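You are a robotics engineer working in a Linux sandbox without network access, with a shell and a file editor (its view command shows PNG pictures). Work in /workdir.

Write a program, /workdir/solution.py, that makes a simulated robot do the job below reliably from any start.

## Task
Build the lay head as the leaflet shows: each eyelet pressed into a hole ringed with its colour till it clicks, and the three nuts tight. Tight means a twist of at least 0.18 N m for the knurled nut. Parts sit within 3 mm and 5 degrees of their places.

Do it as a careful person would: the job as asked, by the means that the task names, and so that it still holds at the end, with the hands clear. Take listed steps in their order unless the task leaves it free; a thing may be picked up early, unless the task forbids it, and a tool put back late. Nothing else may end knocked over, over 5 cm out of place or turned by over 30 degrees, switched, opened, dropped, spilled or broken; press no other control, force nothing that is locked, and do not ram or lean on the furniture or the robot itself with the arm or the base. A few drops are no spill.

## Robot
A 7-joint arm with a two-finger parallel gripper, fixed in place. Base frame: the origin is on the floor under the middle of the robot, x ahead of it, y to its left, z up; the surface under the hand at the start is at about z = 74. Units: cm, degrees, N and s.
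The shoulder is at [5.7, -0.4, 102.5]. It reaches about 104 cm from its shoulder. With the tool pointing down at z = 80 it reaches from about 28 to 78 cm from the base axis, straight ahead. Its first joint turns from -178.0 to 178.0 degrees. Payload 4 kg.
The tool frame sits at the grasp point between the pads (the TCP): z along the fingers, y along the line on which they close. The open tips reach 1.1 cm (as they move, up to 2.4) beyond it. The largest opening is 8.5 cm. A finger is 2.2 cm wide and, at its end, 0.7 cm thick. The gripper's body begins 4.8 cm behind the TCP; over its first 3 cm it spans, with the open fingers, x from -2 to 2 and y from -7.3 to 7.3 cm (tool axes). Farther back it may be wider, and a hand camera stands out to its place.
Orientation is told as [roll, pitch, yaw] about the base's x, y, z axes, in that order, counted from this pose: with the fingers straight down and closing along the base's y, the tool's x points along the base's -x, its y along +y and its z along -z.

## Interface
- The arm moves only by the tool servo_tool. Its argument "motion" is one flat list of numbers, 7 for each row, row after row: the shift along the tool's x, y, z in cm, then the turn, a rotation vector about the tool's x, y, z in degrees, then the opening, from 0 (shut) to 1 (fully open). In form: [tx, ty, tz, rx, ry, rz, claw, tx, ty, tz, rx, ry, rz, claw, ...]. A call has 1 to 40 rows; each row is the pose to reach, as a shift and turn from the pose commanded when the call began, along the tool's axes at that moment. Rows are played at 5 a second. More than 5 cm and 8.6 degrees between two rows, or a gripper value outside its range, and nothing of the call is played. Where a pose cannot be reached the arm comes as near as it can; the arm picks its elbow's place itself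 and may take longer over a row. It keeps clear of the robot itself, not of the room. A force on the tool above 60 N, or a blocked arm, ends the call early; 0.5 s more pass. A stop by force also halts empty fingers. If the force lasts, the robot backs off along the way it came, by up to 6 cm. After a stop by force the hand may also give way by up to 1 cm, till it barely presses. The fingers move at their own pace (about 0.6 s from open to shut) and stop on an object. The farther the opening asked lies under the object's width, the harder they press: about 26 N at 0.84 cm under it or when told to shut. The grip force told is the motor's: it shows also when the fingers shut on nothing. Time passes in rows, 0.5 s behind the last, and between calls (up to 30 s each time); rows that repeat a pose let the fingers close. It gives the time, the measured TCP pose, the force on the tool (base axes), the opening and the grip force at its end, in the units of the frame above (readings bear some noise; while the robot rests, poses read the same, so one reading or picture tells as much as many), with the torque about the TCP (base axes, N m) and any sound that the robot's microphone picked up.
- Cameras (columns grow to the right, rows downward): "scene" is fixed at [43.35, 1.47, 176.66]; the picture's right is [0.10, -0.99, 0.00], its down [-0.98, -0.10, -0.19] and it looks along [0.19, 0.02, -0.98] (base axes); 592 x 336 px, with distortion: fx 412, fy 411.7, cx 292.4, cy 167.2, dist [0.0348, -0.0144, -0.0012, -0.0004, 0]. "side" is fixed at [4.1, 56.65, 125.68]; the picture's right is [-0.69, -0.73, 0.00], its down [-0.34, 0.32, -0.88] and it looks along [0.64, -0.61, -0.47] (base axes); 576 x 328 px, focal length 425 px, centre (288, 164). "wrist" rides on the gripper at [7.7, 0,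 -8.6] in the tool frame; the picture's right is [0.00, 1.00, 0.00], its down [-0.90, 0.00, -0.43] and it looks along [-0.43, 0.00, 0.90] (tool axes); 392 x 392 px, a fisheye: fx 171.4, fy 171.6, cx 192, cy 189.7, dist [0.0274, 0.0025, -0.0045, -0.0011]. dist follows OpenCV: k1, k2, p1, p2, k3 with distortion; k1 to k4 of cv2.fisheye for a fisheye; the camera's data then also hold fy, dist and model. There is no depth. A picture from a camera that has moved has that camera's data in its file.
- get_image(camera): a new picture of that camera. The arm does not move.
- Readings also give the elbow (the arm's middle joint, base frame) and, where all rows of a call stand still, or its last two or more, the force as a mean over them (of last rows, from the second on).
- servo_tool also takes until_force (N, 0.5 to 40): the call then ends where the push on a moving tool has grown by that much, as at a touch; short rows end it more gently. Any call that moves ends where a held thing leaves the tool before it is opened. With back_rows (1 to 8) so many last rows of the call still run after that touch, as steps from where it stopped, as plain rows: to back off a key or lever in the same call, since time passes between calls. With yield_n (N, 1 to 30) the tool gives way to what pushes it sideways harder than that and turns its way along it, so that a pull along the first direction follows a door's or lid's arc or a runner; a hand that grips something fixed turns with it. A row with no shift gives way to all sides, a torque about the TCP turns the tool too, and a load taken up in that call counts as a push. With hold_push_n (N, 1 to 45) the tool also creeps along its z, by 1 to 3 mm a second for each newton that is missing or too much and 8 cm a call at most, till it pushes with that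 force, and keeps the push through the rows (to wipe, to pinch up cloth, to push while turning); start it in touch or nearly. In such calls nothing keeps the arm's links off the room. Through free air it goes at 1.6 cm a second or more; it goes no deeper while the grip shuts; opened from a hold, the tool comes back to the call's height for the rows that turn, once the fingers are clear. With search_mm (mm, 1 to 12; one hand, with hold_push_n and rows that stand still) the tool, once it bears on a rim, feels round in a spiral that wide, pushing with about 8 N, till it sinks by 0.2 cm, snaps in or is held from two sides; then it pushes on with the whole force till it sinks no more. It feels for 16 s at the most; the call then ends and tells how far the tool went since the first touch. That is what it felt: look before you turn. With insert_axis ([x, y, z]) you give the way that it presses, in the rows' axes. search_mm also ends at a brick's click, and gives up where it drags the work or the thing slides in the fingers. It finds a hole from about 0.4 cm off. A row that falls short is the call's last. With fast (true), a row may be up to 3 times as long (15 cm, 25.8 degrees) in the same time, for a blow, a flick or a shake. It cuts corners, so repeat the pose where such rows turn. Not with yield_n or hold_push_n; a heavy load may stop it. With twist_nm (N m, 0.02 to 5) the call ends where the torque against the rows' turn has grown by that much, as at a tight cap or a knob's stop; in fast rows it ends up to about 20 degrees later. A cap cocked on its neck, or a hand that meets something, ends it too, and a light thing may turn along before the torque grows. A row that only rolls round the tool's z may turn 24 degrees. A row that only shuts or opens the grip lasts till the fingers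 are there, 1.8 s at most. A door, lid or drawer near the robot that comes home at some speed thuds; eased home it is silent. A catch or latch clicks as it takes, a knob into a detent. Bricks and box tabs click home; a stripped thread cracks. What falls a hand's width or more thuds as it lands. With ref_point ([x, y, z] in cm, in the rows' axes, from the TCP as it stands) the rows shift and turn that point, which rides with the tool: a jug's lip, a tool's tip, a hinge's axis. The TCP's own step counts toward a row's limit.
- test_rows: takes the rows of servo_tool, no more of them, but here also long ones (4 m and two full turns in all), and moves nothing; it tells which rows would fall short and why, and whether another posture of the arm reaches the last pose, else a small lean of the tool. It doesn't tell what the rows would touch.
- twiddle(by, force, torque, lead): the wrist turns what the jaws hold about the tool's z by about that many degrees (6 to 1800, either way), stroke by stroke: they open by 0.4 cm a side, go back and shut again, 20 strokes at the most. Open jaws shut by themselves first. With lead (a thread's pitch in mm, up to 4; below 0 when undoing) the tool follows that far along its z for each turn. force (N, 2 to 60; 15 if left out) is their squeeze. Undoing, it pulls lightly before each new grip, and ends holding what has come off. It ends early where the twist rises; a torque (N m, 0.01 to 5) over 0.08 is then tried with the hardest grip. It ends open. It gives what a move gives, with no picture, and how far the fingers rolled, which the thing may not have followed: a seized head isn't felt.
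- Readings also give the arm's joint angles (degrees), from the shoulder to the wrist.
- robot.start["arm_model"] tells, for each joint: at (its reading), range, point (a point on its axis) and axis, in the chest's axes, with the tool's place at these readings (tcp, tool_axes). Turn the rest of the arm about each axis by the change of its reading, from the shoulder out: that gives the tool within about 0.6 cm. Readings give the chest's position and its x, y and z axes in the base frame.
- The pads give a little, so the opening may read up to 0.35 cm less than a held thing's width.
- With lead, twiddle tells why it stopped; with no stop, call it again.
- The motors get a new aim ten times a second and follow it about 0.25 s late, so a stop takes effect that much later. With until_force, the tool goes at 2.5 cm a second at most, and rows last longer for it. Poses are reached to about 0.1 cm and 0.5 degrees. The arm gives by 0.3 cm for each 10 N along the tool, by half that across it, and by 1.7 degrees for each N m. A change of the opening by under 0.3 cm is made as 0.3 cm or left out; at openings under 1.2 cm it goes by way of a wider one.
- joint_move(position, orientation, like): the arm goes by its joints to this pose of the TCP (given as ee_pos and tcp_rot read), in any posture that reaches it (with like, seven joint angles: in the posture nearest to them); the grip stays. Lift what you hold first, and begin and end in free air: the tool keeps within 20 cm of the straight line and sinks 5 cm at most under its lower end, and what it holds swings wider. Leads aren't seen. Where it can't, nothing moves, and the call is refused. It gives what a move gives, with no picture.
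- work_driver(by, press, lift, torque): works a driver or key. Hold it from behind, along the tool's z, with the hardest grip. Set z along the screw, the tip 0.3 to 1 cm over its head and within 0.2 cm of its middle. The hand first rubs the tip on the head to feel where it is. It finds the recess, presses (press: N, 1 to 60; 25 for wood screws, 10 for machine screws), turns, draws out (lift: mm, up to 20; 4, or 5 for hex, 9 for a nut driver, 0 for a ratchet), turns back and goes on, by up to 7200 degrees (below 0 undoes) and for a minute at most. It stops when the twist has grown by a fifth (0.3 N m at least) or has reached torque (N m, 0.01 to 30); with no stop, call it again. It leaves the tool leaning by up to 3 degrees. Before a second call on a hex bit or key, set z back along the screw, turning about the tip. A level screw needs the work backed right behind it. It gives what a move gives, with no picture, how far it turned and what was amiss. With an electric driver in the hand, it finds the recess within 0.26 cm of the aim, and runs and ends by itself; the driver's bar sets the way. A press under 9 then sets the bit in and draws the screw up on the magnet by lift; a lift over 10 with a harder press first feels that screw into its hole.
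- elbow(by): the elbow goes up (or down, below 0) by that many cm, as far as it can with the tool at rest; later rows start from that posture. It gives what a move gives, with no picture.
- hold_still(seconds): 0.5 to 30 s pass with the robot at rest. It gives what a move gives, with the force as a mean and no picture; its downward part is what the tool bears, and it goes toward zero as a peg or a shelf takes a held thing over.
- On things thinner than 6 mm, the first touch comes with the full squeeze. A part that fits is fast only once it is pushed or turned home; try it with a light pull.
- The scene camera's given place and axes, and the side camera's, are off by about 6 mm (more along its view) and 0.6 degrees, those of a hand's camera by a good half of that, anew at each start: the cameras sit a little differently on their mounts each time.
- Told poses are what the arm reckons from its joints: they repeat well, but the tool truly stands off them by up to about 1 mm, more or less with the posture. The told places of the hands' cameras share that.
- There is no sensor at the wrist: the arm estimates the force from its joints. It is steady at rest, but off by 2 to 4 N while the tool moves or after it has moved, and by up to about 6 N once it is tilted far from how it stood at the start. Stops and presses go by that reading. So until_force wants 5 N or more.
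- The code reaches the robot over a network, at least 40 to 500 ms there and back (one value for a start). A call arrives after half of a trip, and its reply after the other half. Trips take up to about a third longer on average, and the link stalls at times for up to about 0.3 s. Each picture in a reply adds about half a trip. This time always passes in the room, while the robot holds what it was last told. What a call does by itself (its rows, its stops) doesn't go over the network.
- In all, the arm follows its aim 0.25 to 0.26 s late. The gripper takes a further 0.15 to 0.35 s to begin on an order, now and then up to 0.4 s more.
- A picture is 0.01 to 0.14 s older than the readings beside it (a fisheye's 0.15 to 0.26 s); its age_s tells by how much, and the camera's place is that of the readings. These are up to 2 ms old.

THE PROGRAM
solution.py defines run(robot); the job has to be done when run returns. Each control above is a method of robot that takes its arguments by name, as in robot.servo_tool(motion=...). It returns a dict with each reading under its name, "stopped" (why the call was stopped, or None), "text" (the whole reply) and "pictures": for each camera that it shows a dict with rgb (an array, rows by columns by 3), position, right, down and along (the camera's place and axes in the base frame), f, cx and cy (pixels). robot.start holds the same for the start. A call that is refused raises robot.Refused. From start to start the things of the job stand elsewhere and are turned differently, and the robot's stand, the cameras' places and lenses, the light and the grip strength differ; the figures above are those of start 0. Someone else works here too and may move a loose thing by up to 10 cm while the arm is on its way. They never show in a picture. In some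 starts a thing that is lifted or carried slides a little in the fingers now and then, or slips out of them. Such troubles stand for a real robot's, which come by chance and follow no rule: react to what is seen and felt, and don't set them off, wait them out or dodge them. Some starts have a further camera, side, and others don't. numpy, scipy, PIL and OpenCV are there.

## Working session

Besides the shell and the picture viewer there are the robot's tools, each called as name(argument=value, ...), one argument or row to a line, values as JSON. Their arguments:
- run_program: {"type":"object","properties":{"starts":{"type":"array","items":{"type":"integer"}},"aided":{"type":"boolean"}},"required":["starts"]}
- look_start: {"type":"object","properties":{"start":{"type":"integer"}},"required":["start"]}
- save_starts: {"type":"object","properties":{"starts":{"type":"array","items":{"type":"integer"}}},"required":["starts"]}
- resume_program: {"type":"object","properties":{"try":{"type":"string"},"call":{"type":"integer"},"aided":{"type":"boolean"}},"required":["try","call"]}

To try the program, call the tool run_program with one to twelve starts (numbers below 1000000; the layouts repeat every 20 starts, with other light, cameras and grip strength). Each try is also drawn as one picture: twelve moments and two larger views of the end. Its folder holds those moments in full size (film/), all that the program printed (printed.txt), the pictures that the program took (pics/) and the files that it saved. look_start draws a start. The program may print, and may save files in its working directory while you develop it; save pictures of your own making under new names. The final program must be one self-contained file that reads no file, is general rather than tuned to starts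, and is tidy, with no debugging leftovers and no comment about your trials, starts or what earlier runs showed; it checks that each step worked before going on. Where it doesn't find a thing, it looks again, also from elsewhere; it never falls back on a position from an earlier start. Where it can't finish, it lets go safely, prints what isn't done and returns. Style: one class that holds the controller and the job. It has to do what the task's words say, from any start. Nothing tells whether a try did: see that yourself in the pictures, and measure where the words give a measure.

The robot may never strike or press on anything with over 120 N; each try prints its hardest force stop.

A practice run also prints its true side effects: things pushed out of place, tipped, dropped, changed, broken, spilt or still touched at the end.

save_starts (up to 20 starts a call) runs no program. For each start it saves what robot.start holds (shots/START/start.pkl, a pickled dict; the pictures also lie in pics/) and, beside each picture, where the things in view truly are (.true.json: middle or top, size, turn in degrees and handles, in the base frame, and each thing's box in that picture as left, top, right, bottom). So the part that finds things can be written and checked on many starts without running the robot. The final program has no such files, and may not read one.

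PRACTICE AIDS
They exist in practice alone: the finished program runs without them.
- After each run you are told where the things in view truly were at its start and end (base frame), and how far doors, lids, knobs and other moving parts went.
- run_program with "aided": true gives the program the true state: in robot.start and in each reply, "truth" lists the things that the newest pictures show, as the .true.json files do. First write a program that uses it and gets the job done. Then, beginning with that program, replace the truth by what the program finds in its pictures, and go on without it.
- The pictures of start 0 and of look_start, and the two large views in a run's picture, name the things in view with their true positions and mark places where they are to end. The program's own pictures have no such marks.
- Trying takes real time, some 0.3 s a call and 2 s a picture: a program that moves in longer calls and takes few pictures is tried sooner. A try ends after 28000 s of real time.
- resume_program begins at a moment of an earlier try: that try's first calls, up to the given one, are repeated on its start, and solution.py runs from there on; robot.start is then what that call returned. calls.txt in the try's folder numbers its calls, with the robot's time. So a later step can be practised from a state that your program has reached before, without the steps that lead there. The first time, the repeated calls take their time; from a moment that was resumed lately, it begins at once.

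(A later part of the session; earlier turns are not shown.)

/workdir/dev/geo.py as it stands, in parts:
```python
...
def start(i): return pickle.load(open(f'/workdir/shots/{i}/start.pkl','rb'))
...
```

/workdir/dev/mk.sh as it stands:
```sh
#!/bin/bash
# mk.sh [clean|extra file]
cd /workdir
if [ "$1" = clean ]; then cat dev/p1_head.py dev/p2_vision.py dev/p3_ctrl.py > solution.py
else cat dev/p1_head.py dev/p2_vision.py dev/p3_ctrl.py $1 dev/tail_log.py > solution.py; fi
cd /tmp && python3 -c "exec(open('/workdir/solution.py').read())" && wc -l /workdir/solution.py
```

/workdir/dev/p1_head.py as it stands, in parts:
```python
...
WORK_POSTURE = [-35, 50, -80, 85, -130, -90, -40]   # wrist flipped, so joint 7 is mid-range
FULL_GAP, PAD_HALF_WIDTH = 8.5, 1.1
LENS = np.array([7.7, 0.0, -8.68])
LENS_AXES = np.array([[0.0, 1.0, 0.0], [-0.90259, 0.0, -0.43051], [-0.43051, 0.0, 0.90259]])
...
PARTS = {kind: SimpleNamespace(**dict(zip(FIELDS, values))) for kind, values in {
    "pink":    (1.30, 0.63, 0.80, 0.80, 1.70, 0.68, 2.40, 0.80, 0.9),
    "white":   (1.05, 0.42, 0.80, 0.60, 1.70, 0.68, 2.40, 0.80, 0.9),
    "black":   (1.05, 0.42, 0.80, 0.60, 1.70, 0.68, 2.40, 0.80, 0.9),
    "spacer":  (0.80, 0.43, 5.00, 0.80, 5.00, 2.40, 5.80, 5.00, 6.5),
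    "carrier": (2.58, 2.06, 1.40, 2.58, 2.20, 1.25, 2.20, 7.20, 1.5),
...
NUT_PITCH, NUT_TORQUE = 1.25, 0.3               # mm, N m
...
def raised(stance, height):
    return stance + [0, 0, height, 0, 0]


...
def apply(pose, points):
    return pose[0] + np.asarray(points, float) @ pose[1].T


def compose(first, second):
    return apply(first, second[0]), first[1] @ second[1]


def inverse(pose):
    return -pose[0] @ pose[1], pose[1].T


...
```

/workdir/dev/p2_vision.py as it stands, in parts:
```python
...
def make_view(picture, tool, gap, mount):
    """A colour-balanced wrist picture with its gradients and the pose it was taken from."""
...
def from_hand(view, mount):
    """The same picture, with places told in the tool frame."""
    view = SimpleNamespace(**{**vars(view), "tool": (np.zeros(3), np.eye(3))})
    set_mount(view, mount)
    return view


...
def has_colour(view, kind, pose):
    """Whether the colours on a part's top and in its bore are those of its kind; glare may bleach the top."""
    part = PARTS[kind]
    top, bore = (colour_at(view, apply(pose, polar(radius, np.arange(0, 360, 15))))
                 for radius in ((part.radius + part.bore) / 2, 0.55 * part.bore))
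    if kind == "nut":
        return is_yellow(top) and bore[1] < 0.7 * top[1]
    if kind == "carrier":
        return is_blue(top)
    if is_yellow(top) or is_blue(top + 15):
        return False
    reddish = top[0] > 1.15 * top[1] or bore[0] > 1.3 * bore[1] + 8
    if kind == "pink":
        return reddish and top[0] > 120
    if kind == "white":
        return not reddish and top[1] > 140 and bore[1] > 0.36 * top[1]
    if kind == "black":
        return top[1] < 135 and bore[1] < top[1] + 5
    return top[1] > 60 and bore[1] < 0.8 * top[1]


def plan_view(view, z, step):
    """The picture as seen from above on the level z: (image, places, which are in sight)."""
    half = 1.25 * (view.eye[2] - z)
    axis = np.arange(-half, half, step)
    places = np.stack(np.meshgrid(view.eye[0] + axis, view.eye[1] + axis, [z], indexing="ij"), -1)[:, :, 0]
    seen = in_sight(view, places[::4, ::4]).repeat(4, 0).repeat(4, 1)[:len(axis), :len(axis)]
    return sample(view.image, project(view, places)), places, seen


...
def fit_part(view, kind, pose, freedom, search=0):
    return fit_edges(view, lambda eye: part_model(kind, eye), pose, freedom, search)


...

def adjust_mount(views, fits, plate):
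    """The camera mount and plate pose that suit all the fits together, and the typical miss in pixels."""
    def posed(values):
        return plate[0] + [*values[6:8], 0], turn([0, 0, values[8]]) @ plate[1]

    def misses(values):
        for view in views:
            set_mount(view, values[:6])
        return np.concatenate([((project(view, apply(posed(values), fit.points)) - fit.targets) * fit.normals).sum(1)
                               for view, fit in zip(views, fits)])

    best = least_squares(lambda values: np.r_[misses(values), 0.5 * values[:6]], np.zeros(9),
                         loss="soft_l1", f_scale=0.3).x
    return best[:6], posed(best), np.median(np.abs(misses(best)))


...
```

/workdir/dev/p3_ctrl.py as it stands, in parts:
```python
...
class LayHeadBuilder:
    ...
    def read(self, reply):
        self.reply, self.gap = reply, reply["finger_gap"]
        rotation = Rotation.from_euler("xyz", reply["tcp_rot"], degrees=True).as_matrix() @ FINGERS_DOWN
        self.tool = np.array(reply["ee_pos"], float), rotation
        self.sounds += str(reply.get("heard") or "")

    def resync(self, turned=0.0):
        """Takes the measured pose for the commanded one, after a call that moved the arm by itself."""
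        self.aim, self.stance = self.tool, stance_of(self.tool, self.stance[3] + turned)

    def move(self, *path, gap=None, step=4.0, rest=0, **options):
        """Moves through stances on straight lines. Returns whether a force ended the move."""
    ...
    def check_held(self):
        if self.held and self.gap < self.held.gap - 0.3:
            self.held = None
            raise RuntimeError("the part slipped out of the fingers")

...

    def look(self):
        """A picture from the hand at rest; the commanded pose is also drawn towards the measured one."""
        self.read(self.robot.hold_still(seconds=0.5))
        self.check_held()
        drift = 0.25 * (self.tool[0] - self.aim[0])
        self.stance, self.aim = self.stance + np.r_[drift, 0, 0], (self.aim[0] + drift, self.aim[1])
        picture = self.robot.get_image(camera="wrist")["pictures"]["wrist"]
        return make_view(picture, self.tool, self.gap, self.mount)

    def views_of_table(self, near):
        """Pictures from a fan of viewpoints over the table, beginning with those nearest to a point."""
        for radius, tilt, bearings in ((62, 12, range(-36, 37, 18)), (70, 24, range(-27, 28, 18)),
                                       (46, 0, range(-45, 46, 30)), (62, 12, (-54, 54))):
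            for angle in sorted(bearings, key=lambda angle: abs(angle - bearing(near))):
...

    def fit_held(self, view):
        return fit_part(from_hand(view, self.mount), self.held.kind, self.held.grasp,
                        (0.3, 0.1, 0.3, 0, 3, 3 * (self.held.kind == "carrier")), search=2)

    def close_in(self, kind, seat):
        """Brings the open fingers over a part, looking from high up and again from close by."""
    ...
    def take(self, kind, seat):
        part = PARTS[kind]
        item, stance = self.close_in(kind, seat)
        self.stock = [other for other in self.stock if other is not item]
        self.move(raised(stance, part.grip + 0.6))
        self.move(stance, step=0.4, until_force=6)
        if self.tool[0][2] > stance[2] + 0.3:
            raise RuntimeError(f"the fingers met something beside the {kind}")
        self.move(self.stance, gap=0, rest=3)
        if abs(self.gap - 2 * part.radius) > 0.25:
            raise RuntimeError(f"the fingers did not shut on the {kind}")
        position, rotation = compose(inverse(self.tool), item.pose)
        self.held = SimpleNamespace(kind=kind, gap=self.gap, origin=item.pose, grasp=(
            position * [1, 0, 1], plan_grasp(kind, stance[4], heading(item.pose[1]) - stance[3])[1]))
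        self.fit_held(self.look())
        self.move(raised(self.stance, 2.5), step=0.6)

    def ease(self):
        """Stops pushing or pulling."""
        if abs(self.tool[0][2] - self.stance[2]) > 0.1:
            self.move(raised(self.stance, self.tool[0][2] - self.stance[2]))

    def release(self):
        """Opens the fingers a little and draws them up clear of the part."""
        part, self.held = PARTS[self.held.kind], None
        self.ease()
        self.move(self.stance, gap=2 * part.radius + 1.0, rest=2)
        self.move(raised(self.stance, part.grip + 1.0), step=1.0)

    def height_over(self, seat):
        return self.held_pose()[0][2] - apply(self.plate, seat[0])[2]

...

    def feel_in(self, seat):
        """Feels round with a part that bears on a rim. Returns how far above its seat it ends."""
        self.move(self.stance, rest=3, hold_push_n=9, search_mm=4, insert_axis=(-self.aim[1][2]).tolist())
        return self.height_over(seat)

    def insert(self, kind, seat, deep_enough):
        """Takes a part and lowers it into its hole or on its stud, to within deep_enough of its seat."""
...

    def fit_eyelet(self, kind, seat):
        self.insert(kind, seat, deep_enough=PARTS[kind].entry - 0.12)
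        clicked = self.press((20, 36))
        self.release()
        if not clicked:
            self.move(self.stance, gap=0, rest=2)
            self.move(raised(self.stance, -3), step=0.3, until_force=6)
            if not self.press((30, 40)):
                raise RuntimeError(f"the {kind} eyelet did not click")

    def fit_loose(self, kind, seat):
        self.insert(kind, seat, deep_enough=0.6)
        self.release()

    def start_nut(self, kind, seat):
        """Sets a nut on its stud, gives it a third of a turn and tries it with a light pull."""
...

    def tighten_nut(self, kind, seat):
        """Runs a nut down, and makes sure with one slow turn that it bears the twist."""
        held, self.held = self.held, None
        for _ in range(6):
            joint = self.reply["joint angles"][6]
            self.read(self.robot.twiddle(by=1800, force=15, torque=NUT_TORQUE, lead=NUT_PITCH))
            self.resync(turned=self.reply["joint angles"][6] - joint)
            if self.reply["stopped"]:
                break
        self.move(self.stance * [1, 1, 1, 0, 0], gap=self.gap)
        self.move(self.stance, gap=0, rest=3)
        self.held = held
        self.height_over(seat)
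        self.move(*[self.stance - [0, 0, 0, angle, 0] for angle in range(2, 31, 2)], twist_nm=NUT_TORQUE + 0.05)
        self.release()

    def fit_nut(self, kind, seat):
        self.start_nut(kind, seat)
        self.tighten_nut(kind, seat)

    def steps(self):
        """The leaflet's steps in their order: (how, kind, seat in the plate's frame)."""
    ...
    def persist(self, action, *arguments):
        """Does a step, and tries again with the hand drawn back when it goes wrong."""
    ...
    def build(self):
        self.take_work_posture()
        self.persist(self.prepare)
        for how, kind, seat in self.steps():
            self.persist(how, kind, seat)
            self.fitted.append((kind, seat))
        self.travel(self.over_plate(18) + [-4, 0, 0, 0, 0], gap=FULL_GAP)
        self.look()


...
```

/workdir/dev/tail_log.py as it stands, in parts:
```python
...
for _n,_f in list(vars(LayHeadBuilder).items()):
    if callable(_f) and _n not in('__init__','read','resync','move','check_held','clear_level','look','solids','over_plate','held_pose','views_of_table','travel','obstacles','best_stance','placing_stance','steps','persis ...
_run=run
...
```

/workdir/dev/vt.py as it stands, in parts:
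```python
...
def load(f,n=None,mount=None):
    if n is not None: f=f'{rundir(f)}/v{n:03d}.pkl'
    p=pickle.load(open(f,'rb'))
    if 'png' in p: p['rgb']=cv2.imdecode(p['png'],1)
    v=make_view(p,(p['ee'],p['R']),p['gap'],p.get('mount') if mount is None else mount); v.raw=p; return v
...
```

```bash
cd /workdir/dev; cat > st3.py <<'EOF'
exec(open('/workdir/dev/p1_head.py').read())
import pickle,glob,sys
np.set_printoptions(suppress=True,precision=2,linewidth=200)
for d in sys.argv[1:]:
  for d in sorted(glob.glob(f'/workdir/runs/{d}*')):
    out=[];last={}
    for f in sorted(glob.glob(d+'/v*.pkl')):
        p=pickle.load(open(f,'rb')); h=p.get('held')
        for o in p['truth'] or []:
            if o['name'] in('lay plate','die carrier','closing die') or 'eyelet' not in o['name'] and 'spacer' not in o['name']:
                c=np.array(o['centre']); 
                if o['name'] in last and np.linalg.norm(c-last[o['name']])>0.5 and not (h and h['kind'] in o['name']) and c[2]<80: out.append(f"{f[-8:-4]} moved {o['name']} {last[o['name']]}->{c}")
                last[o['name']]=c
        if not h or h['kind']=='nut': continue
        top=apply((p['ee'],p['R']),h['grasp'][0]); c=top-[0,0,PARTS[h['kind']].height/2]
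        c0=[o for o in p['truth'] or [] if h['kind'] in o['name']]
        if not c0: continue
        o=min(c0,key=lambda o:np.linalg.norm(o['centre']-c)); e=(o['centre']-c)@p['R']
        if h['kind']=='carrier': e[:2]=0
        if np.abs(e).max()>0.22 or o['tilt']>1.5: out.append(f"{f[-8:-4]} {h['kind']} {e} tilt {o['tilt']}")
    print(d[14:],'; '.join(out)[:900])
EOF
python3 st3.py 009 013
```

```text
009_start0 v035 white [-3.74 10.15 -0.08] tilt 0; v036 white [ -4.57 -10.68   9.63] tilt 0; v037 white [ -4.6  -10.65   1.65] tilt 0; v050 white [-2.36  4.95 -0.06] tilt 0; v051 white [ 5.99 -0.89  9.64] tilt 0; v052 white [ 6.03 -0.84  1.6 ] tilt 0
013_start1 v035 white [-3.77 10.14 -0.08] tilt 0; v036 white [ -4.15 -10.68   9.6 ] tilt 0; v037 white [ -4.21 -10.64   1.59] tilt 0; v047 white [-2.31  4.92 -0.06] tilt 0; v048 white [ 1.31 11.55  9.67] tilt 0; v049 white [ 1.32 11.56  1.63] tilt 0
013_start3 v035 white [-4.49  9.62 -0.03] tilt 0; v036 white [ 0.15 -0.05  9.63] tilt 0; v037 white [ 0.1  -0.02  1.78] tilt 0; v038 white [ 0.18 -0.09  9.65] tilt 0; v039 white [ 0.13 -0.15  1.77] tilt 0; v040 white [ 0.05 -0.41  9.65] tilt 0; v041 white [-0.   -0.3   1.75] tilt 0
013_start4 v040 white [ -0.79 -11.64  -0.69] tilt 0; v041 white [-5.86  1.9   9.58] tilt 0; v042 white [-5.86  1.94  1.53] tilt 0; v045 white [-2.34  4.97 -0.1 ] tilt 0; v046 white [-5.85 14.43  9.54] tilt 0; v047 white [-5.82 14.47  1.45] tilt 0
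013_start5 v043 white [-2.36  4.83  0.01] tilt 0; v044 white [ -5.11 -10.45   9.54] tilt 0; v045 white [ -5.11 -10.4    1.54] tilt 0; v049 white [3.38 7.   0.  ] tilt 0; v050 white [-13.04  -8.59   9.53] tilt 0; v051 white [-13.02  -8.61   1.54] tilt 0
013_start6 v035 white [-3.66 10.11 -0.07] tilt 0; v036 white [ -4.74 -10.64   9.63] tilt 0; v037 white [ -4.65 -10.6    1.62] tilt 0
013_start7 v035 white [-3.78 10.09 -0.11] tilt 0; v036 white [ -4.36 -10.84   9.59] tilt 0; v037 white [ -4.35 -10.76   1.57] tilt 0; v055 white [  6.66 -17.    -0.55] tilt 0; v056 white [2.74 5.42 9.52] tilt 0; v057 white [2.73 5.45 1.52] tilt 0
```

```bash
cd /workdir/dev; cp p3_ctrl.py p3_v1.py.bak; python3 - <<'EOF'
import re
s=open('p2_vision.py').read()
a=s.index('    reddish = top[0]'); b=s.index('def plan_view')
s=s[:a]+'''    if top[0] > 1.15 * top[1] + 5 or bore[0] > bore[1] + 17:
        return kind == "pink" and top[0] > 120
    return {"white": top[1] > 165 and bore[1] > 55, "black": top[1] < 155 and bore[1] < min(top[1], 80),
            "pink": False}.get(kind, top[1] > 60 and bore[1] < 0.8 * top[1])


'''+s[b:]
s=s.replace('\n\n\n\ndef adjust_mount','\n\n\ndef adjust_mount')
open('p2_vision.py','w').write(s)

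s=open('p3_ctrl.py').read()
def sub(name,new):
    global s
    a=s.index(f'    def {name}('); m=re.search(r'\n(    def |    # ---|\ndef run)',s[a+5:]); b=a+5+m.start()+1
    s=s[:a]+(new.strip('\n')+'\n\n' if new else '')+s[b:]
sub('look','''
    def look(self):
        """A picture from the hand at rest; the commanded pose is also drawn towards the measured one."""
        self.read(self.robot.hold_still(seconds=0.5))
        self.check_held()
        drift, twist = compose(inverse(self.aim), self.tool)
        if np.linalg.norm(drift) > 0.17 or Rotation.from_matrix(twist).magnitude() > np.radians(0.6):
            self.resync()
        drift = 0.25 * (self.tool[0] - self.aim[0])
        self.stance, self.aim = self.stance + np.r_[drift, 0, 0], (self.aim[0] + drift, self.aim[1])
        picture = self.robot.get_image(camera="wrist")["pictures"]["wrist"]
        return make_view(picture, self.tool, self.gap, self.mount)
''')
sub('fit_held','''
    def fit_held(self, view):
        return fit_part(from_hand(view, self.mount), self.held.kind, self.held.grasp,
                        (0.3, 0.1, 0.5, 0, 5, 3 * (self.held.kind == "carrier")), search=4)
''')
s=s.replace("        self.fit_held(self.look())\n","")
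sub('feel_in','''
    def feel_in(self, seat):
        """Feels round with a part that bears on a rim. Returns how far above its seat it ends."""
        self.move(self.stance, rest=3, hold_push_n=9, search_mm=5, insert_axis=(-self.aim[1][2]).tolist())
        return self.height_over(seat)
''')
sub('press','''
    def clicked(self):
        return self.sounds.rfind("snap") > self.sounds.rfind("pop")

    def push(self, force):
        """Presses straight down from a touch, by as much as the arm gives under that force."""
        self.move(raised(self.stance, -force / STIFFNESS), step=0.25, rest=2)
''')
sub('fit_eyelet','''
    def press_home(self, seat):
        """Presses on an eyelet with the shut fingers, ever harder, until it clicks."""
        for force in (36, 52):
            self.move(self.stance, gap=0, rest=2)
            self.move(raised(self.stance, -3), step=0.3, until_force=6)
            self.push(force)
            self.ease()
            if self.clicked():
                return
        raise RuntimeError("the eyelet did not click")

    def fit_eyelet(self, kind, seat):
        self.sounds = ""
        self.persist(self.insert, kind, seat, 0.35)
        self.push(20)
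        self.release()
        if not self.clicked():
            self.press_home(seat)
''')
sub('fit_loose','''
    def fit_loose(self, kind, seat):
        self.persist(self.insert, kind, seat, 0.6)
        self.release()
''')
sub('tighten_nut','''
    def bears_twist(self):
        """Whether the nut between the fingers stands up to a slow turn with the hardest grip."""
        self.move(self.stance * [1, 1, 1, 0, 0], gap=self.gap)
        self.move(self.stance, gap=0, rest=3)
        for torque in (NUT_TORQUE + 0.05, NUT_TORQUE - 0.05):
            if self.move(*[self.stance - [0, 0, 0, angle, 0] for angle in range(2, 31, 2)], twist_nm=torque):
                return True
        return False

    def tighten_nut(self):
        """Runs a nut down, and makes sure with one slow turn that it bears the twist."""
        held, rolled = self.held, 0
        for _ in range(8):
            self.held, joint = None, self.reply["joint angles"][6]
            self.read(self.robot.twiddle(by=1800, force=15, torque=NUT_TORQUE, lead=NUT_PITCH))
            self.resync(turned=self.reply["joint angles"][6] - joint)
            rolled += self.reply["fingers rolled"]
            if (self.reply["stopped"] or rolled > 2200) and self.bears_twist():
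                self.held = held
                self.release()
                return
        raise RuntimeError("the nut does not get tight")
''')
sub('fit_nut','''
    def fit_nut(self, kind, seat):
        self.persist(self.start_nut, kind, seat)
        self.tighten_nut()
''')
s=s.replace("            self.persist(how, kind, seat)\n","            how(kind, seat)\n")
open('p3_ctrl.py','w').write(s)
s=open('p1_head.py').read()
s=s.replace("FULL_GAP, PAD_HALF_WIDTH = 8.5, 1.1\n","STIFFNESS = 18.0                               # N per cm that the arm gives\nFULL_GAP, PAD_HALF_WIDTH = 8.5, 1.1\n")
open('p1_head.py','w').write(s)
s=open('tail_log.py').read()
s=s.replace("'steps','persist','build')","'steps','persist','build','clicked')")
open('tail_log.py','w').write(s)
EOF
./mk.sh
```

```text
1111 /workdir/solution.py
```

run_program(
  starts=[2,8,9,10,11,12,13,14,15,16,18,19],
  aided=true,
)

```text
start 2: the program ran to its end; ended at 1491 s after 618 calls; force stops 0; side effects: none; picture: runs/014_start2/film.png
truly, at the start (base frame, cm): lay plate middle [63.1, 6.0, 78.4], turned -74.0 degrees; die carrier middle [84.0, -20.1, 75.1], turned -86.0 degrees; closing die middle [74.0, -33.6, 75.4], turned -94.0 degrees; long spacer middle [62.0, -13.5, 77.3], turned -90.0 degrees; long spacer middle [62.0, -20.0, 77.3], turned -90.0 degrees; long spacer middle [62.0, -26.5, 77.3], turned -90.0 degrees; pink eyelet middle [58.5, 34.8, 75.6], turned -90.0 degrees; pink eyelet middle [64.1, 40.2, 75.6], turned -90.0 degrees; pink eyelet middle [58.5, 24.0, 75.6], turned -90.0 degrees; black eyelet middle [64.1, 29.4, 75.6], turned -90.0 degrees; white eyelet middle [69.7, 34.8, 75.6], turned -90.0 degrees; white eyelet middle [58.5, 40.2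, 75.6], turned -90.0 degrees; black eyelet middle [69.7, 24.0, 75.6], turned -90.0 degrees; white eyelet middle [58.5, 29.4, 75.6], turned -90.0 degrees; white eyelet middle [64.1, 34.8, 75.6], turned -90.0 degrees; black eyelet middle [69.7, 40.2, 75.6], turned -90.0 degrees
truly, at the end (base frame, cm): lay plate middle [63.1, 6.0, 78.4], turned -74.0 degrees; die carrier middle [64.7, 6.5, 82.3], turned -74.0 degrees; closing die middle [63.2, 6.0, 83.4], turned -65.0 degrees; long spacer middle [69.2, 7.7, 78.7], turned -67.0 degrees; long spacer middle [61.6, -0.3, 78.7], turned -50.0 degrees; long spacer middle [58.6, 10.4, 78.7], turned -57.0 degrees; pink eyelet middle [64.0, 9.3, 76.2], turned -114.0 degrees; pink eyelet middle [65.6, 3.6, 76.2], turned -120.0 degrees; pink eyelet middle [59.8, 5.0, 76.1], turned -140.0 degrees; black eyelet middle [65.3, 14.7, 76.2], turned -110.0 degrees; white eyelet middle [72.1, 5.4, 76.2], turned -144.0 degrees; white eyelet middle [58.1, -1.5, 76.2], turned -125.0 degrees; black eyelet middle [54.5, 3.5, 76.2], turned -95.0 degrees; white eyelet middle [70.4, 11.3, 76.2], turned -75.0 degrees; white eyelet middle [54.9, 9.6, 76.2], turned -110.0 degrees; black eyelet middle [69.6, -0.3, 76.2], turned -114.0 degrees
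Trying again: the part slipped out of the fingers

start 8: the program ran to its end; ended at 1461 s after 615 calls; force stops 0; side effects: none; picture: runs/014_start8/film.png
truly, at the start (base frame, cm): lay plate middle [64.6, 4.5, 78.4], turned -113.0 degrees; die carrier middle [75.2, -19.3, 75.1], turned -101.0 degrees; closing die middle [72.0, -33.7, 75.4], turned -61.0 degrees; long spacer middle [62.0, -13.5, 77.3], turned -90.0 degrees; long spacer middle [62.0, -20.0, 77.3], turned -90.0 degrees; long spacer middle [62.0, -26.5, 77.3], turned -90.0 degrees; pink eyelet middle [58.5, 34.8, 75.6], turned -90.0 degrees; pink eyelet middle [64.1, 40.2, 75.6], turned -90.0 degrees; pink eyelet middle [58.5, 24.0, 75.6], turned -90.0 degrees; black eyelet middle [64.1, 29.4, 75.6], turned -90.0 degrees; white eyelet middle [69.7, 34.8, 75.6], turned -90.0 degrees; white eyelet middle [58.5, 40.2, 75.6], turned -90.0 degrees; black eyelet middle [69.7, 24.0, 75.6], turned -90.0 degrees; white eyelet middle [58.5, 29.4, 75.6], turned -90.0 degrees; white eyelet middle [64.1, 34.8, 75.6], turned -90.0 degrees; black eyelet middle [69.7, 40.2, 75.6], turned -90.0 degrees
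truly, at the end (base frame, cm): lay plate middle [64.6, 4.5, 78.4], turned -113.0 degrees; die carrier middle [66.1, 3.9, 82.3], turned -113.0 degrees; closing die middle [64.6, 4.4, 83.4], turned -31.0 degrees; long spacer middle [70.5, 2.0, 78.7], turned -73.0 degrees; long spacer middle [59.5, 0.6, 78.7], turned -68.0 degrees; long spacer middle [63.9, 10.8, 78.7], turned -57.0 degrees; pink eyelet middle [65.0, 1.1, 76.2], turned -124.0 degrees; pink eyelet middle [61.5, 5.8, 76.2], turned -110.0 degrees; pink eyelet middle [67.3, 6.5, 76.2], turned -121.0 degrees; black eyelet middle [71.8, 9.9, 76.2], turned -101.0 degrees; white eyelet middle [71.2, -1.7, 76.2], turned 176.0 degrees; white eyelet middle [60.5, 12.5, 76.2], turned -125.0 degrees; black eyelet middle [56.3, 8.0, 76.2], turned -109.0 degrees; white eyelet middle [73.6, 4.0, 76.2], turned -115.0 degrees; white eyelet middle [56.0, 1.8, 76.2], turned -120.0 degrees; black eyelet middle [65.7, -4.5, 76.2], turned -122.0 degrees

start 9: the program ran to its end; ended at 206 s after 106 calls; force stops 0; side effects: head eyelet0 is still touched; picture: runs/014_start9/film.png
truly, at the start (base frame, cm): lay plate middle [64.7, 3.1, 78.4], turned -81.0 degrees; die carrier middle [73.1, -20.3, 75.1], turned -84.0 degrees; closing die middle [71.1, -33.4, 75.4], turned -117.0 degrees; long spacer middle [62.0, -13.5, 77.3], turned -90.0 degrees; long spacer middle [62.0, -20.0, 77.3], turned -90.0 degrees; long spacer middle [62.0, -26.5, 77.3], turned -90.0 degrees; pink eyelet middle [58.5, 34.8, 75.6], turned -90.0 degrees; pink eyelet middle [64.0, 40.1, 75.6], turned -78.0 degrees; pink eyelet middle [58.5, 24.0, 75.6], turned -90.0 degrees; black eyelet middle [64.1, 29.4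, 75.6], turned -90.0 degrees; white eyelet middle [69.7, 34.8, 75.6], turned -90.0 degrees; white eyelet middle [58.5, 40.2, 75.6], turned -90.0 degrees; black eyelet middle [69.7, 24.0, 75.6], turned -90.0 degrees; white eyelet middle [58.5, 29.4, 75.6], turned -90.0 degrees; white eyelet middle [64.1, 34.8, 75.6], turned -90.0 degrees; black eyelet middle [69.7, 40.2, 75.6], turned -90.0 degrees
truly, at the end (base frame, cm): lay plate middle [64.7, 3.1, 78.4], turned -81.0 degrees; die carrier middle [73.1, -20.3, 75.1], turned -84.0 degrees; closing die middle [71.1, -33.4, 75.4], turned -117.0 degrees; long spacer middle [62.0, -13.5, 77.3], turned -90.0 degrees; long spacer middle [62.0, -20.0, 77.3], turned -90.0 degrees; long spacer middle [62.0, -26.5, 77.3], turned -90.0 degrees; pink eyelet middle [65.9, 6.3, 76.3], turned -119.0 degrees; pink eyelet middle [64.0, 40.1, 75.6], turned -78.0 degrees; pink eyelet middle [58.5, 24.0, 75.6], turned -90.0 degrees; black eyelet middle [64.1, 29.4, 75.6], turned -90.0 degrees; white eyelet middle [69.7, 34.8, 75.6], turned -90.0 degrees; white eyelet middle [58.5, 40.2, 75.6], turned -90.0 degrees; black eyelet middle [69.7, 24.0, 75.6], turned -90.0 degrees; white eyelet middle [58.5, 29.4, 75.6], turned -90.0 degrees; white eyelet middle [64.1, 34.8, 75.6], turned -90.0 degrees; black eyelet middle [69.7, 40.2, 75.6], turned -90.0 degrees
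Trying again: the pink stops 0.5 cm above its seat
Trying again: the pink stops 0.5 cm above its seat
Trying again: the pink stops 0.5 cm above its seat
CRASH RuntimeError('the pink stops 0.5 cm above its seat')

start 10: the program ran to its end; ended at 1479 s after 601 calls; force stops 0; side effects: none; picture: runs/014_start10/film.png
truly, at the start (base frame, cm): lay plate middle [62.4, 4.9, 78.4], turned -113.0 degrees; die carrier middle [79.2, -20.0, 75.1], turned -81.0 degrees; closing die middle [62.5, -35.9, 75.4], turned -90.0 degrees; long spacer middle [62.0, -13.5, 77.3], turned -90.0 degrees; long spacer middle [62.0, -20.0, 77.3], turned -90.0 degrees; long spacer middle [62.0, -26.5, 77.3], turned -90.0 degrees; pink eyelet middle [58.5, 34.8, 75.6], turned -90.0 degrees; pink eyelet middle [64.1, 40.2, 75.6], turned -90.0 degrees; pink eyelet middle [58.5, 24.0, 75.6], turned -90.0 degrees; black eyelet middle [64.1, 29.4, 75.6], turned -90.0 degrees; white eyelet middle [69.7, 34.8, 75.6], turned -90.0 degrees; white eyelet middle [58.5, 40.2, 75.6], turned -90.0 degrees; black eyelet middle [69.7, 24.0, 75.6], turned -90.0 degrees; white eyelet middle [58.5, 29.4, 75.6], turned -90.0 degrees; white eyelet middle [64.1, 34.8, 75.6], turned -90.0 degrees; black eyelet middle [69.7, 40.2, 75.6], turned -90.0 degrees
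truly, at the end (base frame, cm): lay plate middle [62.4, 4.9, 78.4], turned -113.0 degrees; die carrier middle [63.8, 4.3, 82.3], turned -113.0 degrees; closing die middle [62.4, 4.9, 83.4], turned -54.0 degrees; long spacer middle [68.4, 2.4, 78.7], turned -70.0 degrees; long spacer middle [61.6, 11.3, 78.7], turned -58.0 degrees; long spacer middle [57.3, 1.1, 78.7], turned -66.0 degrees; pink eyelet middle [59.3, 6.2, 76.2], turned -109.0 degrees; pink eyelet middle [62.8, 1.5, 76.2], turned -125.0 degrees; pink eyelet middle [65.1, 7.0, 76.2], turned -120.0 degrees; black eyelet middle [69.6, 10.3, 76.2], turned -101.0 degrees; white eyelet middle [69.0, -1.2, 76.2], turned -53.0 degrees; white eyelet middle [64.4, 13.7, 76.2], turned -111.0 degrees; black eyelet middle [54.1, 8.4, 76.2], turned -110.0 degrees; white eyelet middle [71.4, 4.4, 76.2], turned -115.0 degrees; white eyelet middle [53.8, 2.3, 76.2], turned -115.0 degrees; black eyelet middle [63.5, -4.0, 76.2], turned -125.0 degrees

start 11: the program ran to its end; ended at 1771 s after 835 calls; force stops 0; side effects: none; picture: runs/014_start11/film.png
truly, at the start (base frame, cm): lay plate middle [65.3, 5.5, 78.4], turned -97.0 degrees; die carrier middle [74.3, -18.7, 75.1], turned -93.0 degrees; closing die middle [79.4, -34.7, 75.4], turned -126.0 degrees; long spacer middle [62.0, -13.5, 77.3], turned -90.0 degrees; long spacer middle [62.0, -20.0, 77.3], turned -90.0 degrees; long spacer middle [62.0, -26.5, 77.3], turned -90.0 degrees; pink eyelet middle [58.5, 34.8, 75.6], turned -90.0 degrees; pink eyelet middle [64.1, 40.2, 75.6], turned -90.0 degrees; pink eyelet middle [58.5, 24.0, 75.6], turned -90.0 degrees; black eyelet middle [64.1, 29.4, 75.6], turned -90.0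 degrees; white eyelet middle [69.7, 34.8, 75.6], turned -90.0 degrees; white eyelet middle [58.5, 40.2, 75.6], turned -90.0 degrees; black eyelet middle [69.7, 24.0, 75.6], turned -90.0 degrees; white eyelet middle [58.5, 29.4, 75.6], turned -90.0 degrees; white eyelet middle [64.1, 34.8, 75.6], turned -90.0 degrees; black eyelet middle [69.7, 40.2, 75.6], turned -90.0 degrees
truly, at the end (base frame, cm): lay plate middle [65.3, 5.5, 78.4], turned -97.0 degrees; die carrier middle [67.0, 5.3, 82.3], turned -97.0 degrees; closing die middle [79.4, -34.7, 75.4], turned -126.0 degrees; long spacer middle [71.6, 4.8, 78.7], turned -60.0 degrees; long spacer middle [62.8, 11.5, 78.7], turned -59.0 degrees; long spacer middle [61.4, 0.4, 78.7], turned -66.0 degrees; pink eyelet middle [67.3, 8.3, 76.2], turned -115.0 degrees; pink eyelet middle [66.6, 2.4, 76.2], turned -125.0 degrees; pink eyelet middle [61.9, 6.0, 76.2], turned -80.0 degrees; black eyelet middle [70.7, 12.7, 76.2], turned -85.0 degrees; white eyelet middle [73.3, 1.5, 76.2], turned -174.0 degrees; white eyelet middle [62.7, -3.1, 76.2], turned -169.0 degrees; black eyelet middle [56.4, 6.6, 76.2], turned -105.0 degrees; white eyelet middle [74.1, 7.6, 76.2], turned -101.0 degrees; white eyelet middle [57.7, 0.6, 76.2], turned -120.0 degrees; black eyelet middle [68.8, -2.7, 76.2], turned -126.0 degrees
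Trying again: no die stays in place to be taken
Trying again: no die stays in place to be taken
Trying again: no die stays in place to be taken
CRASH RuntimeError('no die stays in place to be taken')

start 12: the program ran to its end; ended at 1483 s after 631 calls; force stops 0; side effects: none; picture: runs/014_start12/film.png
truly, at the start (base frame, cm): lay plate middle [63.4, 5.8, 78.4], turned -110.0 degrees; die carrier middle [77.0, -19.0, 75.1], turned -66.0 degrees; closing die middle [68.1, -32.2, 75.4], turned -72.0 degrees; long spacer middle [62.0, -13.5, 77.3], turned -90.0 degrees; long spacer middle [62.0, -20.0, 77.3], turned -90.0 degrees; long spacer middle [62.0, -26.5, 77.3], turned -90.0 degrees; pink eyelet middle [58.5, 34.8, 75.6], turned -90.0 degrees; pink eyelet middle [64.1, 40.2, 75.6], turned -90.0 degrees; pink eyelet middle [58.5, 24.0, 75.6], turned -90.0 degrees; black eyelet middle [64.1, 29.4, 75.6], turned -90.0 degrees; white eyelet middle [69.7, 34.8, 75.6], turned -90.0 degrees; white eyelet middle [58.5, 40.2, 75.6], turned -90.0 degrees; black eyelet middle [69.7, 24.0, 75.6], turned -90.0 degrees; white eyelet middle [58.5, 29.4, 75.6], turned -90.0 degrees; white eyelet middle [64.1, 34.8, 75.6], turned -90.0 degrees; black eyelet middle [69.7, 40.2, 75.6], turned -90.0 degrees
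truly, at the end (base frame, cm): lay plate middle [63.5, 5.8, 78.4], turned -110.0 degrees; die carrier middle [63.2, 7.4, 82.3], turned 10.0 degrees; closing die middle [63.5, 5.8, 83.4], turned -33.0 degrees; long spacer middle [69.5, 3.7, 78.7], turned -65.0 degrees; long spacer middle [62.3, 12.2, 78.7], turned -60.0 degrees; long spacer middle [58.6, 1.7, 78.7], turned -67.0 degrees; pink eyelet middle [66.0, 8.0, 76.2], turned -125.0 degrees; pink eyelet middle [64.1, 2.5, 76.2], turned -124.0 degrees; pink eyelet middle [60.3, 7.0, 76.2], turned -95.0 degrees; black eyelet middle [70.3, 11.6, 76.2], turned -96.0 degrees; white eyelet middle [70.4, 0.1, 76.2], turned 169.0 degrees; white eyelet middle [58.9, 13.6, 76.2], turned -120.0 degrees; black eyelet middle [55.0, 8.9, 76.2], turned -101.0 degrees; white eyelet middle [72.5, 5.9, 76.2], turned -115.0 degrees; white eyelet middle [55.0, 2.7, 76.2], turned -115.0 degrees; black eyelet middle [65.1, -3.0, 76.2], turned -124.0 degrees
Trying again: the part slipped out of the fingers
Trying again: the part slipped out of the fingers

start 13: the program ran to its end; ended at 260 s after 160 calls; force stops 0; side effects: head eyelet1 is still touched; picture: runs/014_start13/film.png
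truly, at the start (base frame, cm): lay plate middle [65.4, 2.9, 78.4], turned -100.0 degrees; die carrier middle [81.1, -19.9, 75.1], turned -76.0 degrees; closing die middle [71.2, -35.9, 75.4], turned -78.0 degrees; long spacer middle [62.0, -13.5, 77.3], turned -90.0 degrees; long spacer middle [62.0, -20.0, 77.3], turned -90.0 degrees; long spacer middle [62.0, -26.5, 77.3], turned -90.0 degrees; pink eyelet middle [58.5, 34.8, 75.6], turned -90.0 degrees; pink eyelet middle [64.1, 40.2, 75.6], turned -90.0 degrees; pink eyelet middle [58.5, 24.0, 75.6], turned -90.0 degrees; black eyelet middle [64.1, 29.4, 75.6], turned -90.0 degrees; white eyelet middle [69.7, 34.8, 75.6], turned -89.0 degrees; white eyelet middle [58.5, 40.2, 75.6], turned -90.0 degrees; black eyelet middle [69.7, 24.0, 75.6], turned -90.0 degrees; white eyelet middle [58.5, 29.4, 75.6], turned -90.0 degrees; white eyelet middle [64.1, 34.8, 75.6], turned -90.0 degrees; black eyelet middle [69.7, 40.2, 75.6], turned -90.0 degrees
truly, at the end (base frame, cm): lay plate middle [65.4, 2.9, 78.4], turned -100.0 degrees; die carrier middle [81.1, -19.9, 75.1], turned -76.0 degrees; closing die middle [71.2, -35.9, 75.4], turned -78.0 degrees; long spacer middle [62.0, -13.5, 77.3], turned -90.0 degrees; long spacer middle [62.0, -20.0, 77.3], turned -90.0 degrees; long spacer middle [62.0, -26.5, 77.3], turned -90.0 degrees; pink eyelet middle [62.1, 3.5, 76.2], turned -95.0 degrees; pink eyelet middle [66.6, -0.3, 76.3], turned -124.0 degrees; pink eyelet middle [67.6, 5.4, 76.2], turned -110.0 degrees; black eyelet middle [64.1, 29.4, 75.6], turned -90.0 degrees; white eyelet middle [69.7, 34.8, 75.6], turned -89.0 degrees; white eyelet middle [58.5, 40.2, 75.6], turned -90.0 degrees; black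 eyelet middle [69.7, 24.0, 75.6], turned -90.0 degrees; white eyelet middle [58.5, 29.4, 75.6], turned -90.0 degrees; white eyelet middle [64.1, 34.8, 75.6], turned -90.0 degrees; black eyelet middle [69.7, 40.2, 75.6], turned -90.0 degrees
Trying again: the pink stops 0.4 cm above its seat
Trying again: the pink stops 0.4 cm above its seat
Trying again: the pink stops 0.4 cm above its seat
CRASH RuntimeError('the pink stops 0.4 cm above its seat')

start 14: the program ran to its end; ended at 1618 s after 597 calls; force stops 0; side effects: none; picture: runs/014_start14/film.png
truly, at the start (base frame, cm): lay plate middle [64.6, 4.4, 78.4], turned -90.0 degrees; die carrier middle [77.2, -19.4, 75.1], turned -92.0 degrees; closing die middle [72.1, -32.8, 75.4], turned -99.0 degrees; long spacer middle [62.0, -13.5, 77.3], turned -90.0 degrees; long spacer middle [62.0, -20.0, 77.3], turned -90.0 degrees; long spacer middle [62.0, -26.5, 77.3], turned -90.0 degrees; pink eyelet middle [58.5, 34.8, 75.6], turned -90.0 degrees; pink eyelet middle [64.1, 40.2, 75.6], turned -90.0 degrees; pink eyelet middle [58.5, 24.0, 75.6], turned -90.0 degrees; black eyelet middle [64.1, 29.4, 75.6], turned -90.0 degrees; white eyelet middle [69.7, 34.8, 75.6], turned -90.0 degrees; white eyelet middle [58.6, 40.2, 75.6], turned -87.0 degrees; black eyelet middle [69.7, 24.0, 75.6], turned -90.0 degrees; white eyelet middle [58.5, 29.4, 75.6], turned -90.0 degrees; white eyelet middle [64.1, 34.8, 75.6], turned -90.0 degrees; black eyelet middle [69.7, 40.2, 75.6], turned -90.0 degrees
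truly, at the end (base frame, cm): lay plate middle [64.5, 4.4, 78.4], turned -90.0 degrees; die carrier middle [66.2, 4.5, 82.3], turned -90.0 degrees; closing die middle [64.6, 4.5, 83.4], turned -69.0 degrees; long spacer middle [71.0, 4.4, 78.7], turned -65.0 degrees; long spacer middle [61.3, 10.0, 78.7], turned -58.0 degrees; long spacer middle [61.3, -1.0, 78.7], turned -67.0 degrees; pink eyelet middle [61.1, 4.4, 76.2], turned -85.0 degrees; pink eyelet middle [66.2, 1.5, 76.2], turned -124.0 degrees; pink eyelet middle [66.3, 7.4, 76.2], turned -110.0 degrees; black eyelet middle [69.1, 12.2, 76.2], turned -126.0 degrees; white eyelet middle [73.0, 1.3, 76.2], turned -160.0 degrees; white eyelet middle [57.7, 10.2, 76.2], turned -117.0 degrees; black eyelet middle [55.5, 4.5, 76.2], turned -104.0 degrees; white eyelet middle [73.0, 7.5, 76.2], turned -95.0 degrees; white eyelet middle [57.6, -1.3, 76.2], turned -120.0 degrees; black eyelet middle [69.0, -3.4, 76.2], turned -120.0 degrees

start 15: the program ran to its end; ended at 1428 s after 619 calls; force stops 0; side effects: none; picture: runs/014_start15/film.png
truly, at the start (base frame, cm): lay plate middle [63.4, 2.8, 78.4], turned -104.0 degrees; die carrier middle [74.6, -20.0, 75.1], turned -94.0 degrees; closing die middle [80.0, -33.3, 75.4], turned -99.0 degrees; long spacer middle [62.0, -13.5, 77.3], turned -90.0 degrees; long spacer middle [62.0, -20.0, 77.3], turned -90.0 degrees; long spacer middle [62.0, -26.5, 77.3], turned -90.0 degrees; pink eyelet middle [58.5, 34.8, 75.6], turned -90.0 degrees; pink eyelet middle [64.1, 40.2, 75.6], turned -90.0 degrees; pink eyelet middle [58.5, 24.0, 75.6], turned -90.0 degrees; black eyelet middle [64.1, 29.4, 75.6], turned -90.0 degrees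; white eyelet middle [69.7, 34.8, 75.6], turned -90.0 degrees; white eyelet middle [58.5, 40.2, 75.6], turned -90.0 degrees; black eyelet middle [69.7, 24.0, 75.6], turned -90.0 degrees; white eyelet middle [58.5, 29.4, 75.6], turned -90.0 degrees; white eyelet middle [64.1, 34.8, 75.6], turned -90.0 degrees; black eyelet middle [69.7, 40.2, 75.6], turned -90.0 degrees
truly, at the end (base frame, cm): lay plate middle [63.4, 2.8, 78.4], turned -104.0 degrees; die carrier middle [65.0, 2.5, 82.3], turned -104.0 degrees; closing die middle [63.4, 2.9, 83.4], turned -70.0 degrees; long spacer middle [59.0, -1.7, 78.7], turned -68.0 degrees; long spacer middle [69.6, 1.3, 78.7], turned -67.0 degrees; long spacer middle [61.7, 9.0, 78.7], turned -57.0 degrees; pink eyelet middle [60.1, 3.7, 76.2], turned -100.0 degrees; pink eyelet middle [64.3, -0.4, 76.2], turned -125.0 degrees; pink eyelet middle [65.8, 5.3, 76.2], turned -110.0 degrees; black eyelet middle [69.7, 9.3, 76.2], turned -90.0 degrees; white eyelet middle [70.8, -2.2, 76.2], turned 175.0 degrees; white eyelet middle [58.1, 10.1, 76.2], turned -115.0 degrees; black eyelet middle [54.7, 5.0, 76.2], turned -105.0 degrees; white eyelet middle [72.3, 3.8, 76.2], turned -110.0 degrees; white eyelet middle [55.3, -1.1, 76.2], turned -120.0 degrees; black eyelet middle [65.8, -5.8, 76.2], turned -125.0 degrees

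start 16: the program ran to its end; ended at 1806 s after 604 calls; force stops 0; side effects: none; picture: runs/014_start16/film.png
truly, at the start (base frame, cm): lay plate middle [62.0, 3.7, 78.4], turned -97.0 degrees; die carrier middle [77.1, -23.2, 75.1], turned -81.0 degrees; closing die middle [72.1, -36.6, 75.4], turned -58.0 degrees; long spacer middle [62.0, -13.5, 77.3], turned -90.0 degrees; long spacer middle [62.0, -20.0, 77.3], turned -90.0 degrees; long spacer middle [62.0, -26.5, 77.3], turned -90.0 degrees; pink eyelet middle [58.5, 34.8, 75.6], turned -90.0 degrees; pink eyelet middle [64.1, 40.2, 75.6], turned -90.0 degrees; pink eyelet middle [58.5, 24.0, 75.6], turned -90.0 degrees; black eyelet middle [64.1, 29.4, 75.6], turned -90.0 degrees; white eyelet middle [69.7, 34.8, 75.6], turned -90.0 degrees; white eyelet middle [58.5, 40.2, 75.6], turned -90.0 degrees; black eyelet middle [69.7, 24.0, 75.6], turned -90.0 degrees; white eyelet middle [58.5, 29.4, 75.6], turned -90.0 degrees; white eyelet middle [64.1, 34.8, 75.6], turned -90.0 degrees; black eyelet middle [69.7, 40.2, 75.6], turned -90.0 degrees
truly, at the end (base frame, cm): lay plate middle [62.0, 3.7, 78.4], turned -97.0 degrees; die carrier middle [63.7, 3.5, 82.3], turned -97.0 degrees; closing die middle [62.1, 3.7, 83.4], turned -23.0 degrees; long spacer middle [68.5, 2.9, 78.7], turned -61.0 degrees; long spacer middle [59.5, 9.6, 78.7], turned -58.0 degrees; long spacer middle [58.2, -1.4, 78.7], turned -66.0 degrees; pink eyelet middle [58.7, 4.1, 76.2], turned -90.0 degrees; pink eyelet middle [63.4, 0.5, 76.2], turned -125.0 degrees; pink eyelet middle [64.1, 6.4, 76.2], turned -106.0 degrees; black eyelet middle [67.5, 10.8, 76.2], turned -85.0 degrees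; white eyelet middle [70.0, -0.5, 76.2], turned -172.0 degrees; white eyelet middle [59.4, -4.9, 76.2], turned -165.0 degrees; black eyelet middle [53.1, 4.8, 76.2], turned -104.0 degrees; white eyelet middle [70.8, 5.6, 76.2], turned -101.0 degrees; white eyelet middle [54.5, -1.2, 76.2], turned -121.0 degrees; black eyelet middle [65.5, -4.6, 76.2], turned -128.0 degrees

start 18: the program ran to its end; ended at 259 s after 156 calls; force stops 0; side effects: head eyelet1 is still touched; picture: runs/014_start18/film.png
truly, at the start (base frame, cm): lay plate middle [68.7, 5.4, 78.4], turned -83.0 degrees; die carrier middle [74.3, -17.8, 75.1], turned -102.0 degrees; closing die middle [82.3, -32.2, 75.4], turned -75.0 degrees; long spacer middle [62.0, -13.5, 77.3], turned -90.0 degrees; long spacer middle [62.0, -20.0, 77.3], turned -90.0 degrees; long spacer middle [62.0, -26.5, 77.3], turned -90.0 degrees; pink eyelet middle [58.5, 34.8, 75.6], turned -90.0 degrees; pink eyelet middle [64.1, 40.2, 75.6], turned -90.0 degrees; pink eyelet middle [58.5, 24.0, 75.6], turned -90.0 degrees; black eyelet middle [64.1, 29.4, 75.6], turned -90.0 degrees; white eyelet middle [69.7, 34.8, 75.6], turned -90.0 degrees; white eyelet middle [58.5, 40.2, 75.6], turned -90.0 degrees; black eyelet middle [69.7, 24.0, 75.6], turned -90.0 degrees; white eyelet middle [58.5, 29.4, 75.6], turned -90.0 degrees; white eyelet middle [64.1, 34.8, 75.6], turned -90.0 degrees; black eyelet middle [69.7, 40.2, 75.6], turned -90.0 degrees
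truly, at the end (base frame, cm): lay plate middle [68.7, 5.4, 78.4], turned -83.0 degrees; die carrier middle [74.3, -17.8, 75.1], turned -102.0 degrees; closing die middle [82.3, -32.2, 75.4], turned -75.0 degrees; long spacer middle [62.0, -13.5, 77.3], turned -90.0 degrees; long spacer middle [62.0, -20.0, 77.3], turned -90.0 degrees; long spacer middle [62.0, -26.5, 77.3], turned -90.0 degrees; pink eyelet middle [65.3, 5.0, 76.2], turned -155.0 degrees; pink eyelet middle [70.8, 2.9, 77.1], turned -149.0 degrees; pink eyelet middle [70.0, 8.5, 76.2], turned -105.0 degrees; black eyelet middle [64.1, 29.4, 75.6], turned -90.0 degrees; white eyelet middle [69.7, 34.8, 75.6], turned -90.0 degrees; white eyelet middle [58.5, 40.2, 75.6], turned -90.0 degrees; black eyelet middle [69.7, 24.0, 75.6], turned -90.0 degrees; white eyelet middle [58.5, 29.4, 75.6], turned -90.0 degrees; white eyelet middle [64.1, 34.8, 75.6], turned -90.0 degrees; black eyelet middle [69.7, 40.2, 75.6], turned -90.0 degrees
Trying again: the pink stops 0.4 cm above its seat
Trying again: the pink stops 0.4 cm above its seat
Trying again: the pink stops 0.4 cm above its seat
CRASH RuntimeError('the part slipped out of the fingers')

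start 19: the program ran to its end; ended at 1577 s after 651 calls; force stops 0; side effects: none; picture: runs/014_start19/film.png
truly, at the start (base frame, cm): lay plate middle [67.3, 6.9, 78.4], turned -73.0 degrees; die carrier middle [73.4, -20.3, 75.1], turned -82.0 degrees; closing die middle [65.0, -35.9, 75.4], turned -95.0 degrees; long spacer middle [62.0, -13.5, 77.3], turned -90.0 degrees; long spacer middle [62.0, -20.0, 77.3], turned -90.0 degrees; long spacer middle [62.0, -26.5, 77.3], turned -90.0 degrees; pink eyelet middle [58.5, 34.8, 75.6], turned -90.0 degrees; pink eyelet middle [64.1, 40.2, 75.6], turned -90.0 degrees; pink eyelet middle [58.5, 24.0, 75.6], turned -90.0 degrees; black eyelet middle [64.1, 29.4, 75.6], turned -90.0 degrees; white eyelet middle [69.7, 34.8, 75.6], turned -90.0 degrees; white eyelet middle [58.5, 40.2, 75.6], turned -90.0 degrees; black eyelet middle [69.7, 24.0, 75.6], turned -90.0 degrees; white eyelet middle [58.5, 29.4, 75.6], turned -101.0 degrees; white eyelet middle [64.1, 34.8, 75.6], turned -90.0 degrees; black eyelet middle [69.7, 40.2, 75.6], turned -90.0 degrees
truly, at the end (base frame, cm): lay plate middle [67.3, 6.8, 78.4], turned -73.0 degrees; die carrier middle [68.8, 7.2, 82.3], turned -73.0 degrees; closing die middle [67.3, 6.8, 83.4], turned -60.0 degrees; long spacer middle [73.5, 8.6, 78.7], turned -63.0 degrees; long spacer middle [65.9, 0.5, 78.7], turned -65.0 degrees; long spacer middle [62.7, 11.2, 78.7], turned -56.0 degrees; pink eyelet middle [64.0, 5.8, 76.2], turned -151.0 degrees; pink eyelet middle [69.7, 4.5, 76.2], turned -120.0 degrees; pink eyelet middle [68.0, 10.1, 76.2], turned -108.0 degrees; black eyelet middle [69.3, 15.6, 76.2], turned -109.0 degrees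; white eyelet middle [76.2, 6.3, 76.2], turned -148.0 degrees; white eyelet middle [68.3, -2.1, 76.2], turned -145.0 degrees; black eyelet middle [58.6, 4.2, 76.2], turned -105.0 degrees; white eyelet middle [74.5, 12.2, 76.2], turned -86.0 degrees; white eyelet middle [62.3, -0.7, 76.2], turned -120.0 degrees; black eyelet middle [73.8, 0.6, 76.2], turned -104.0 degrees
```

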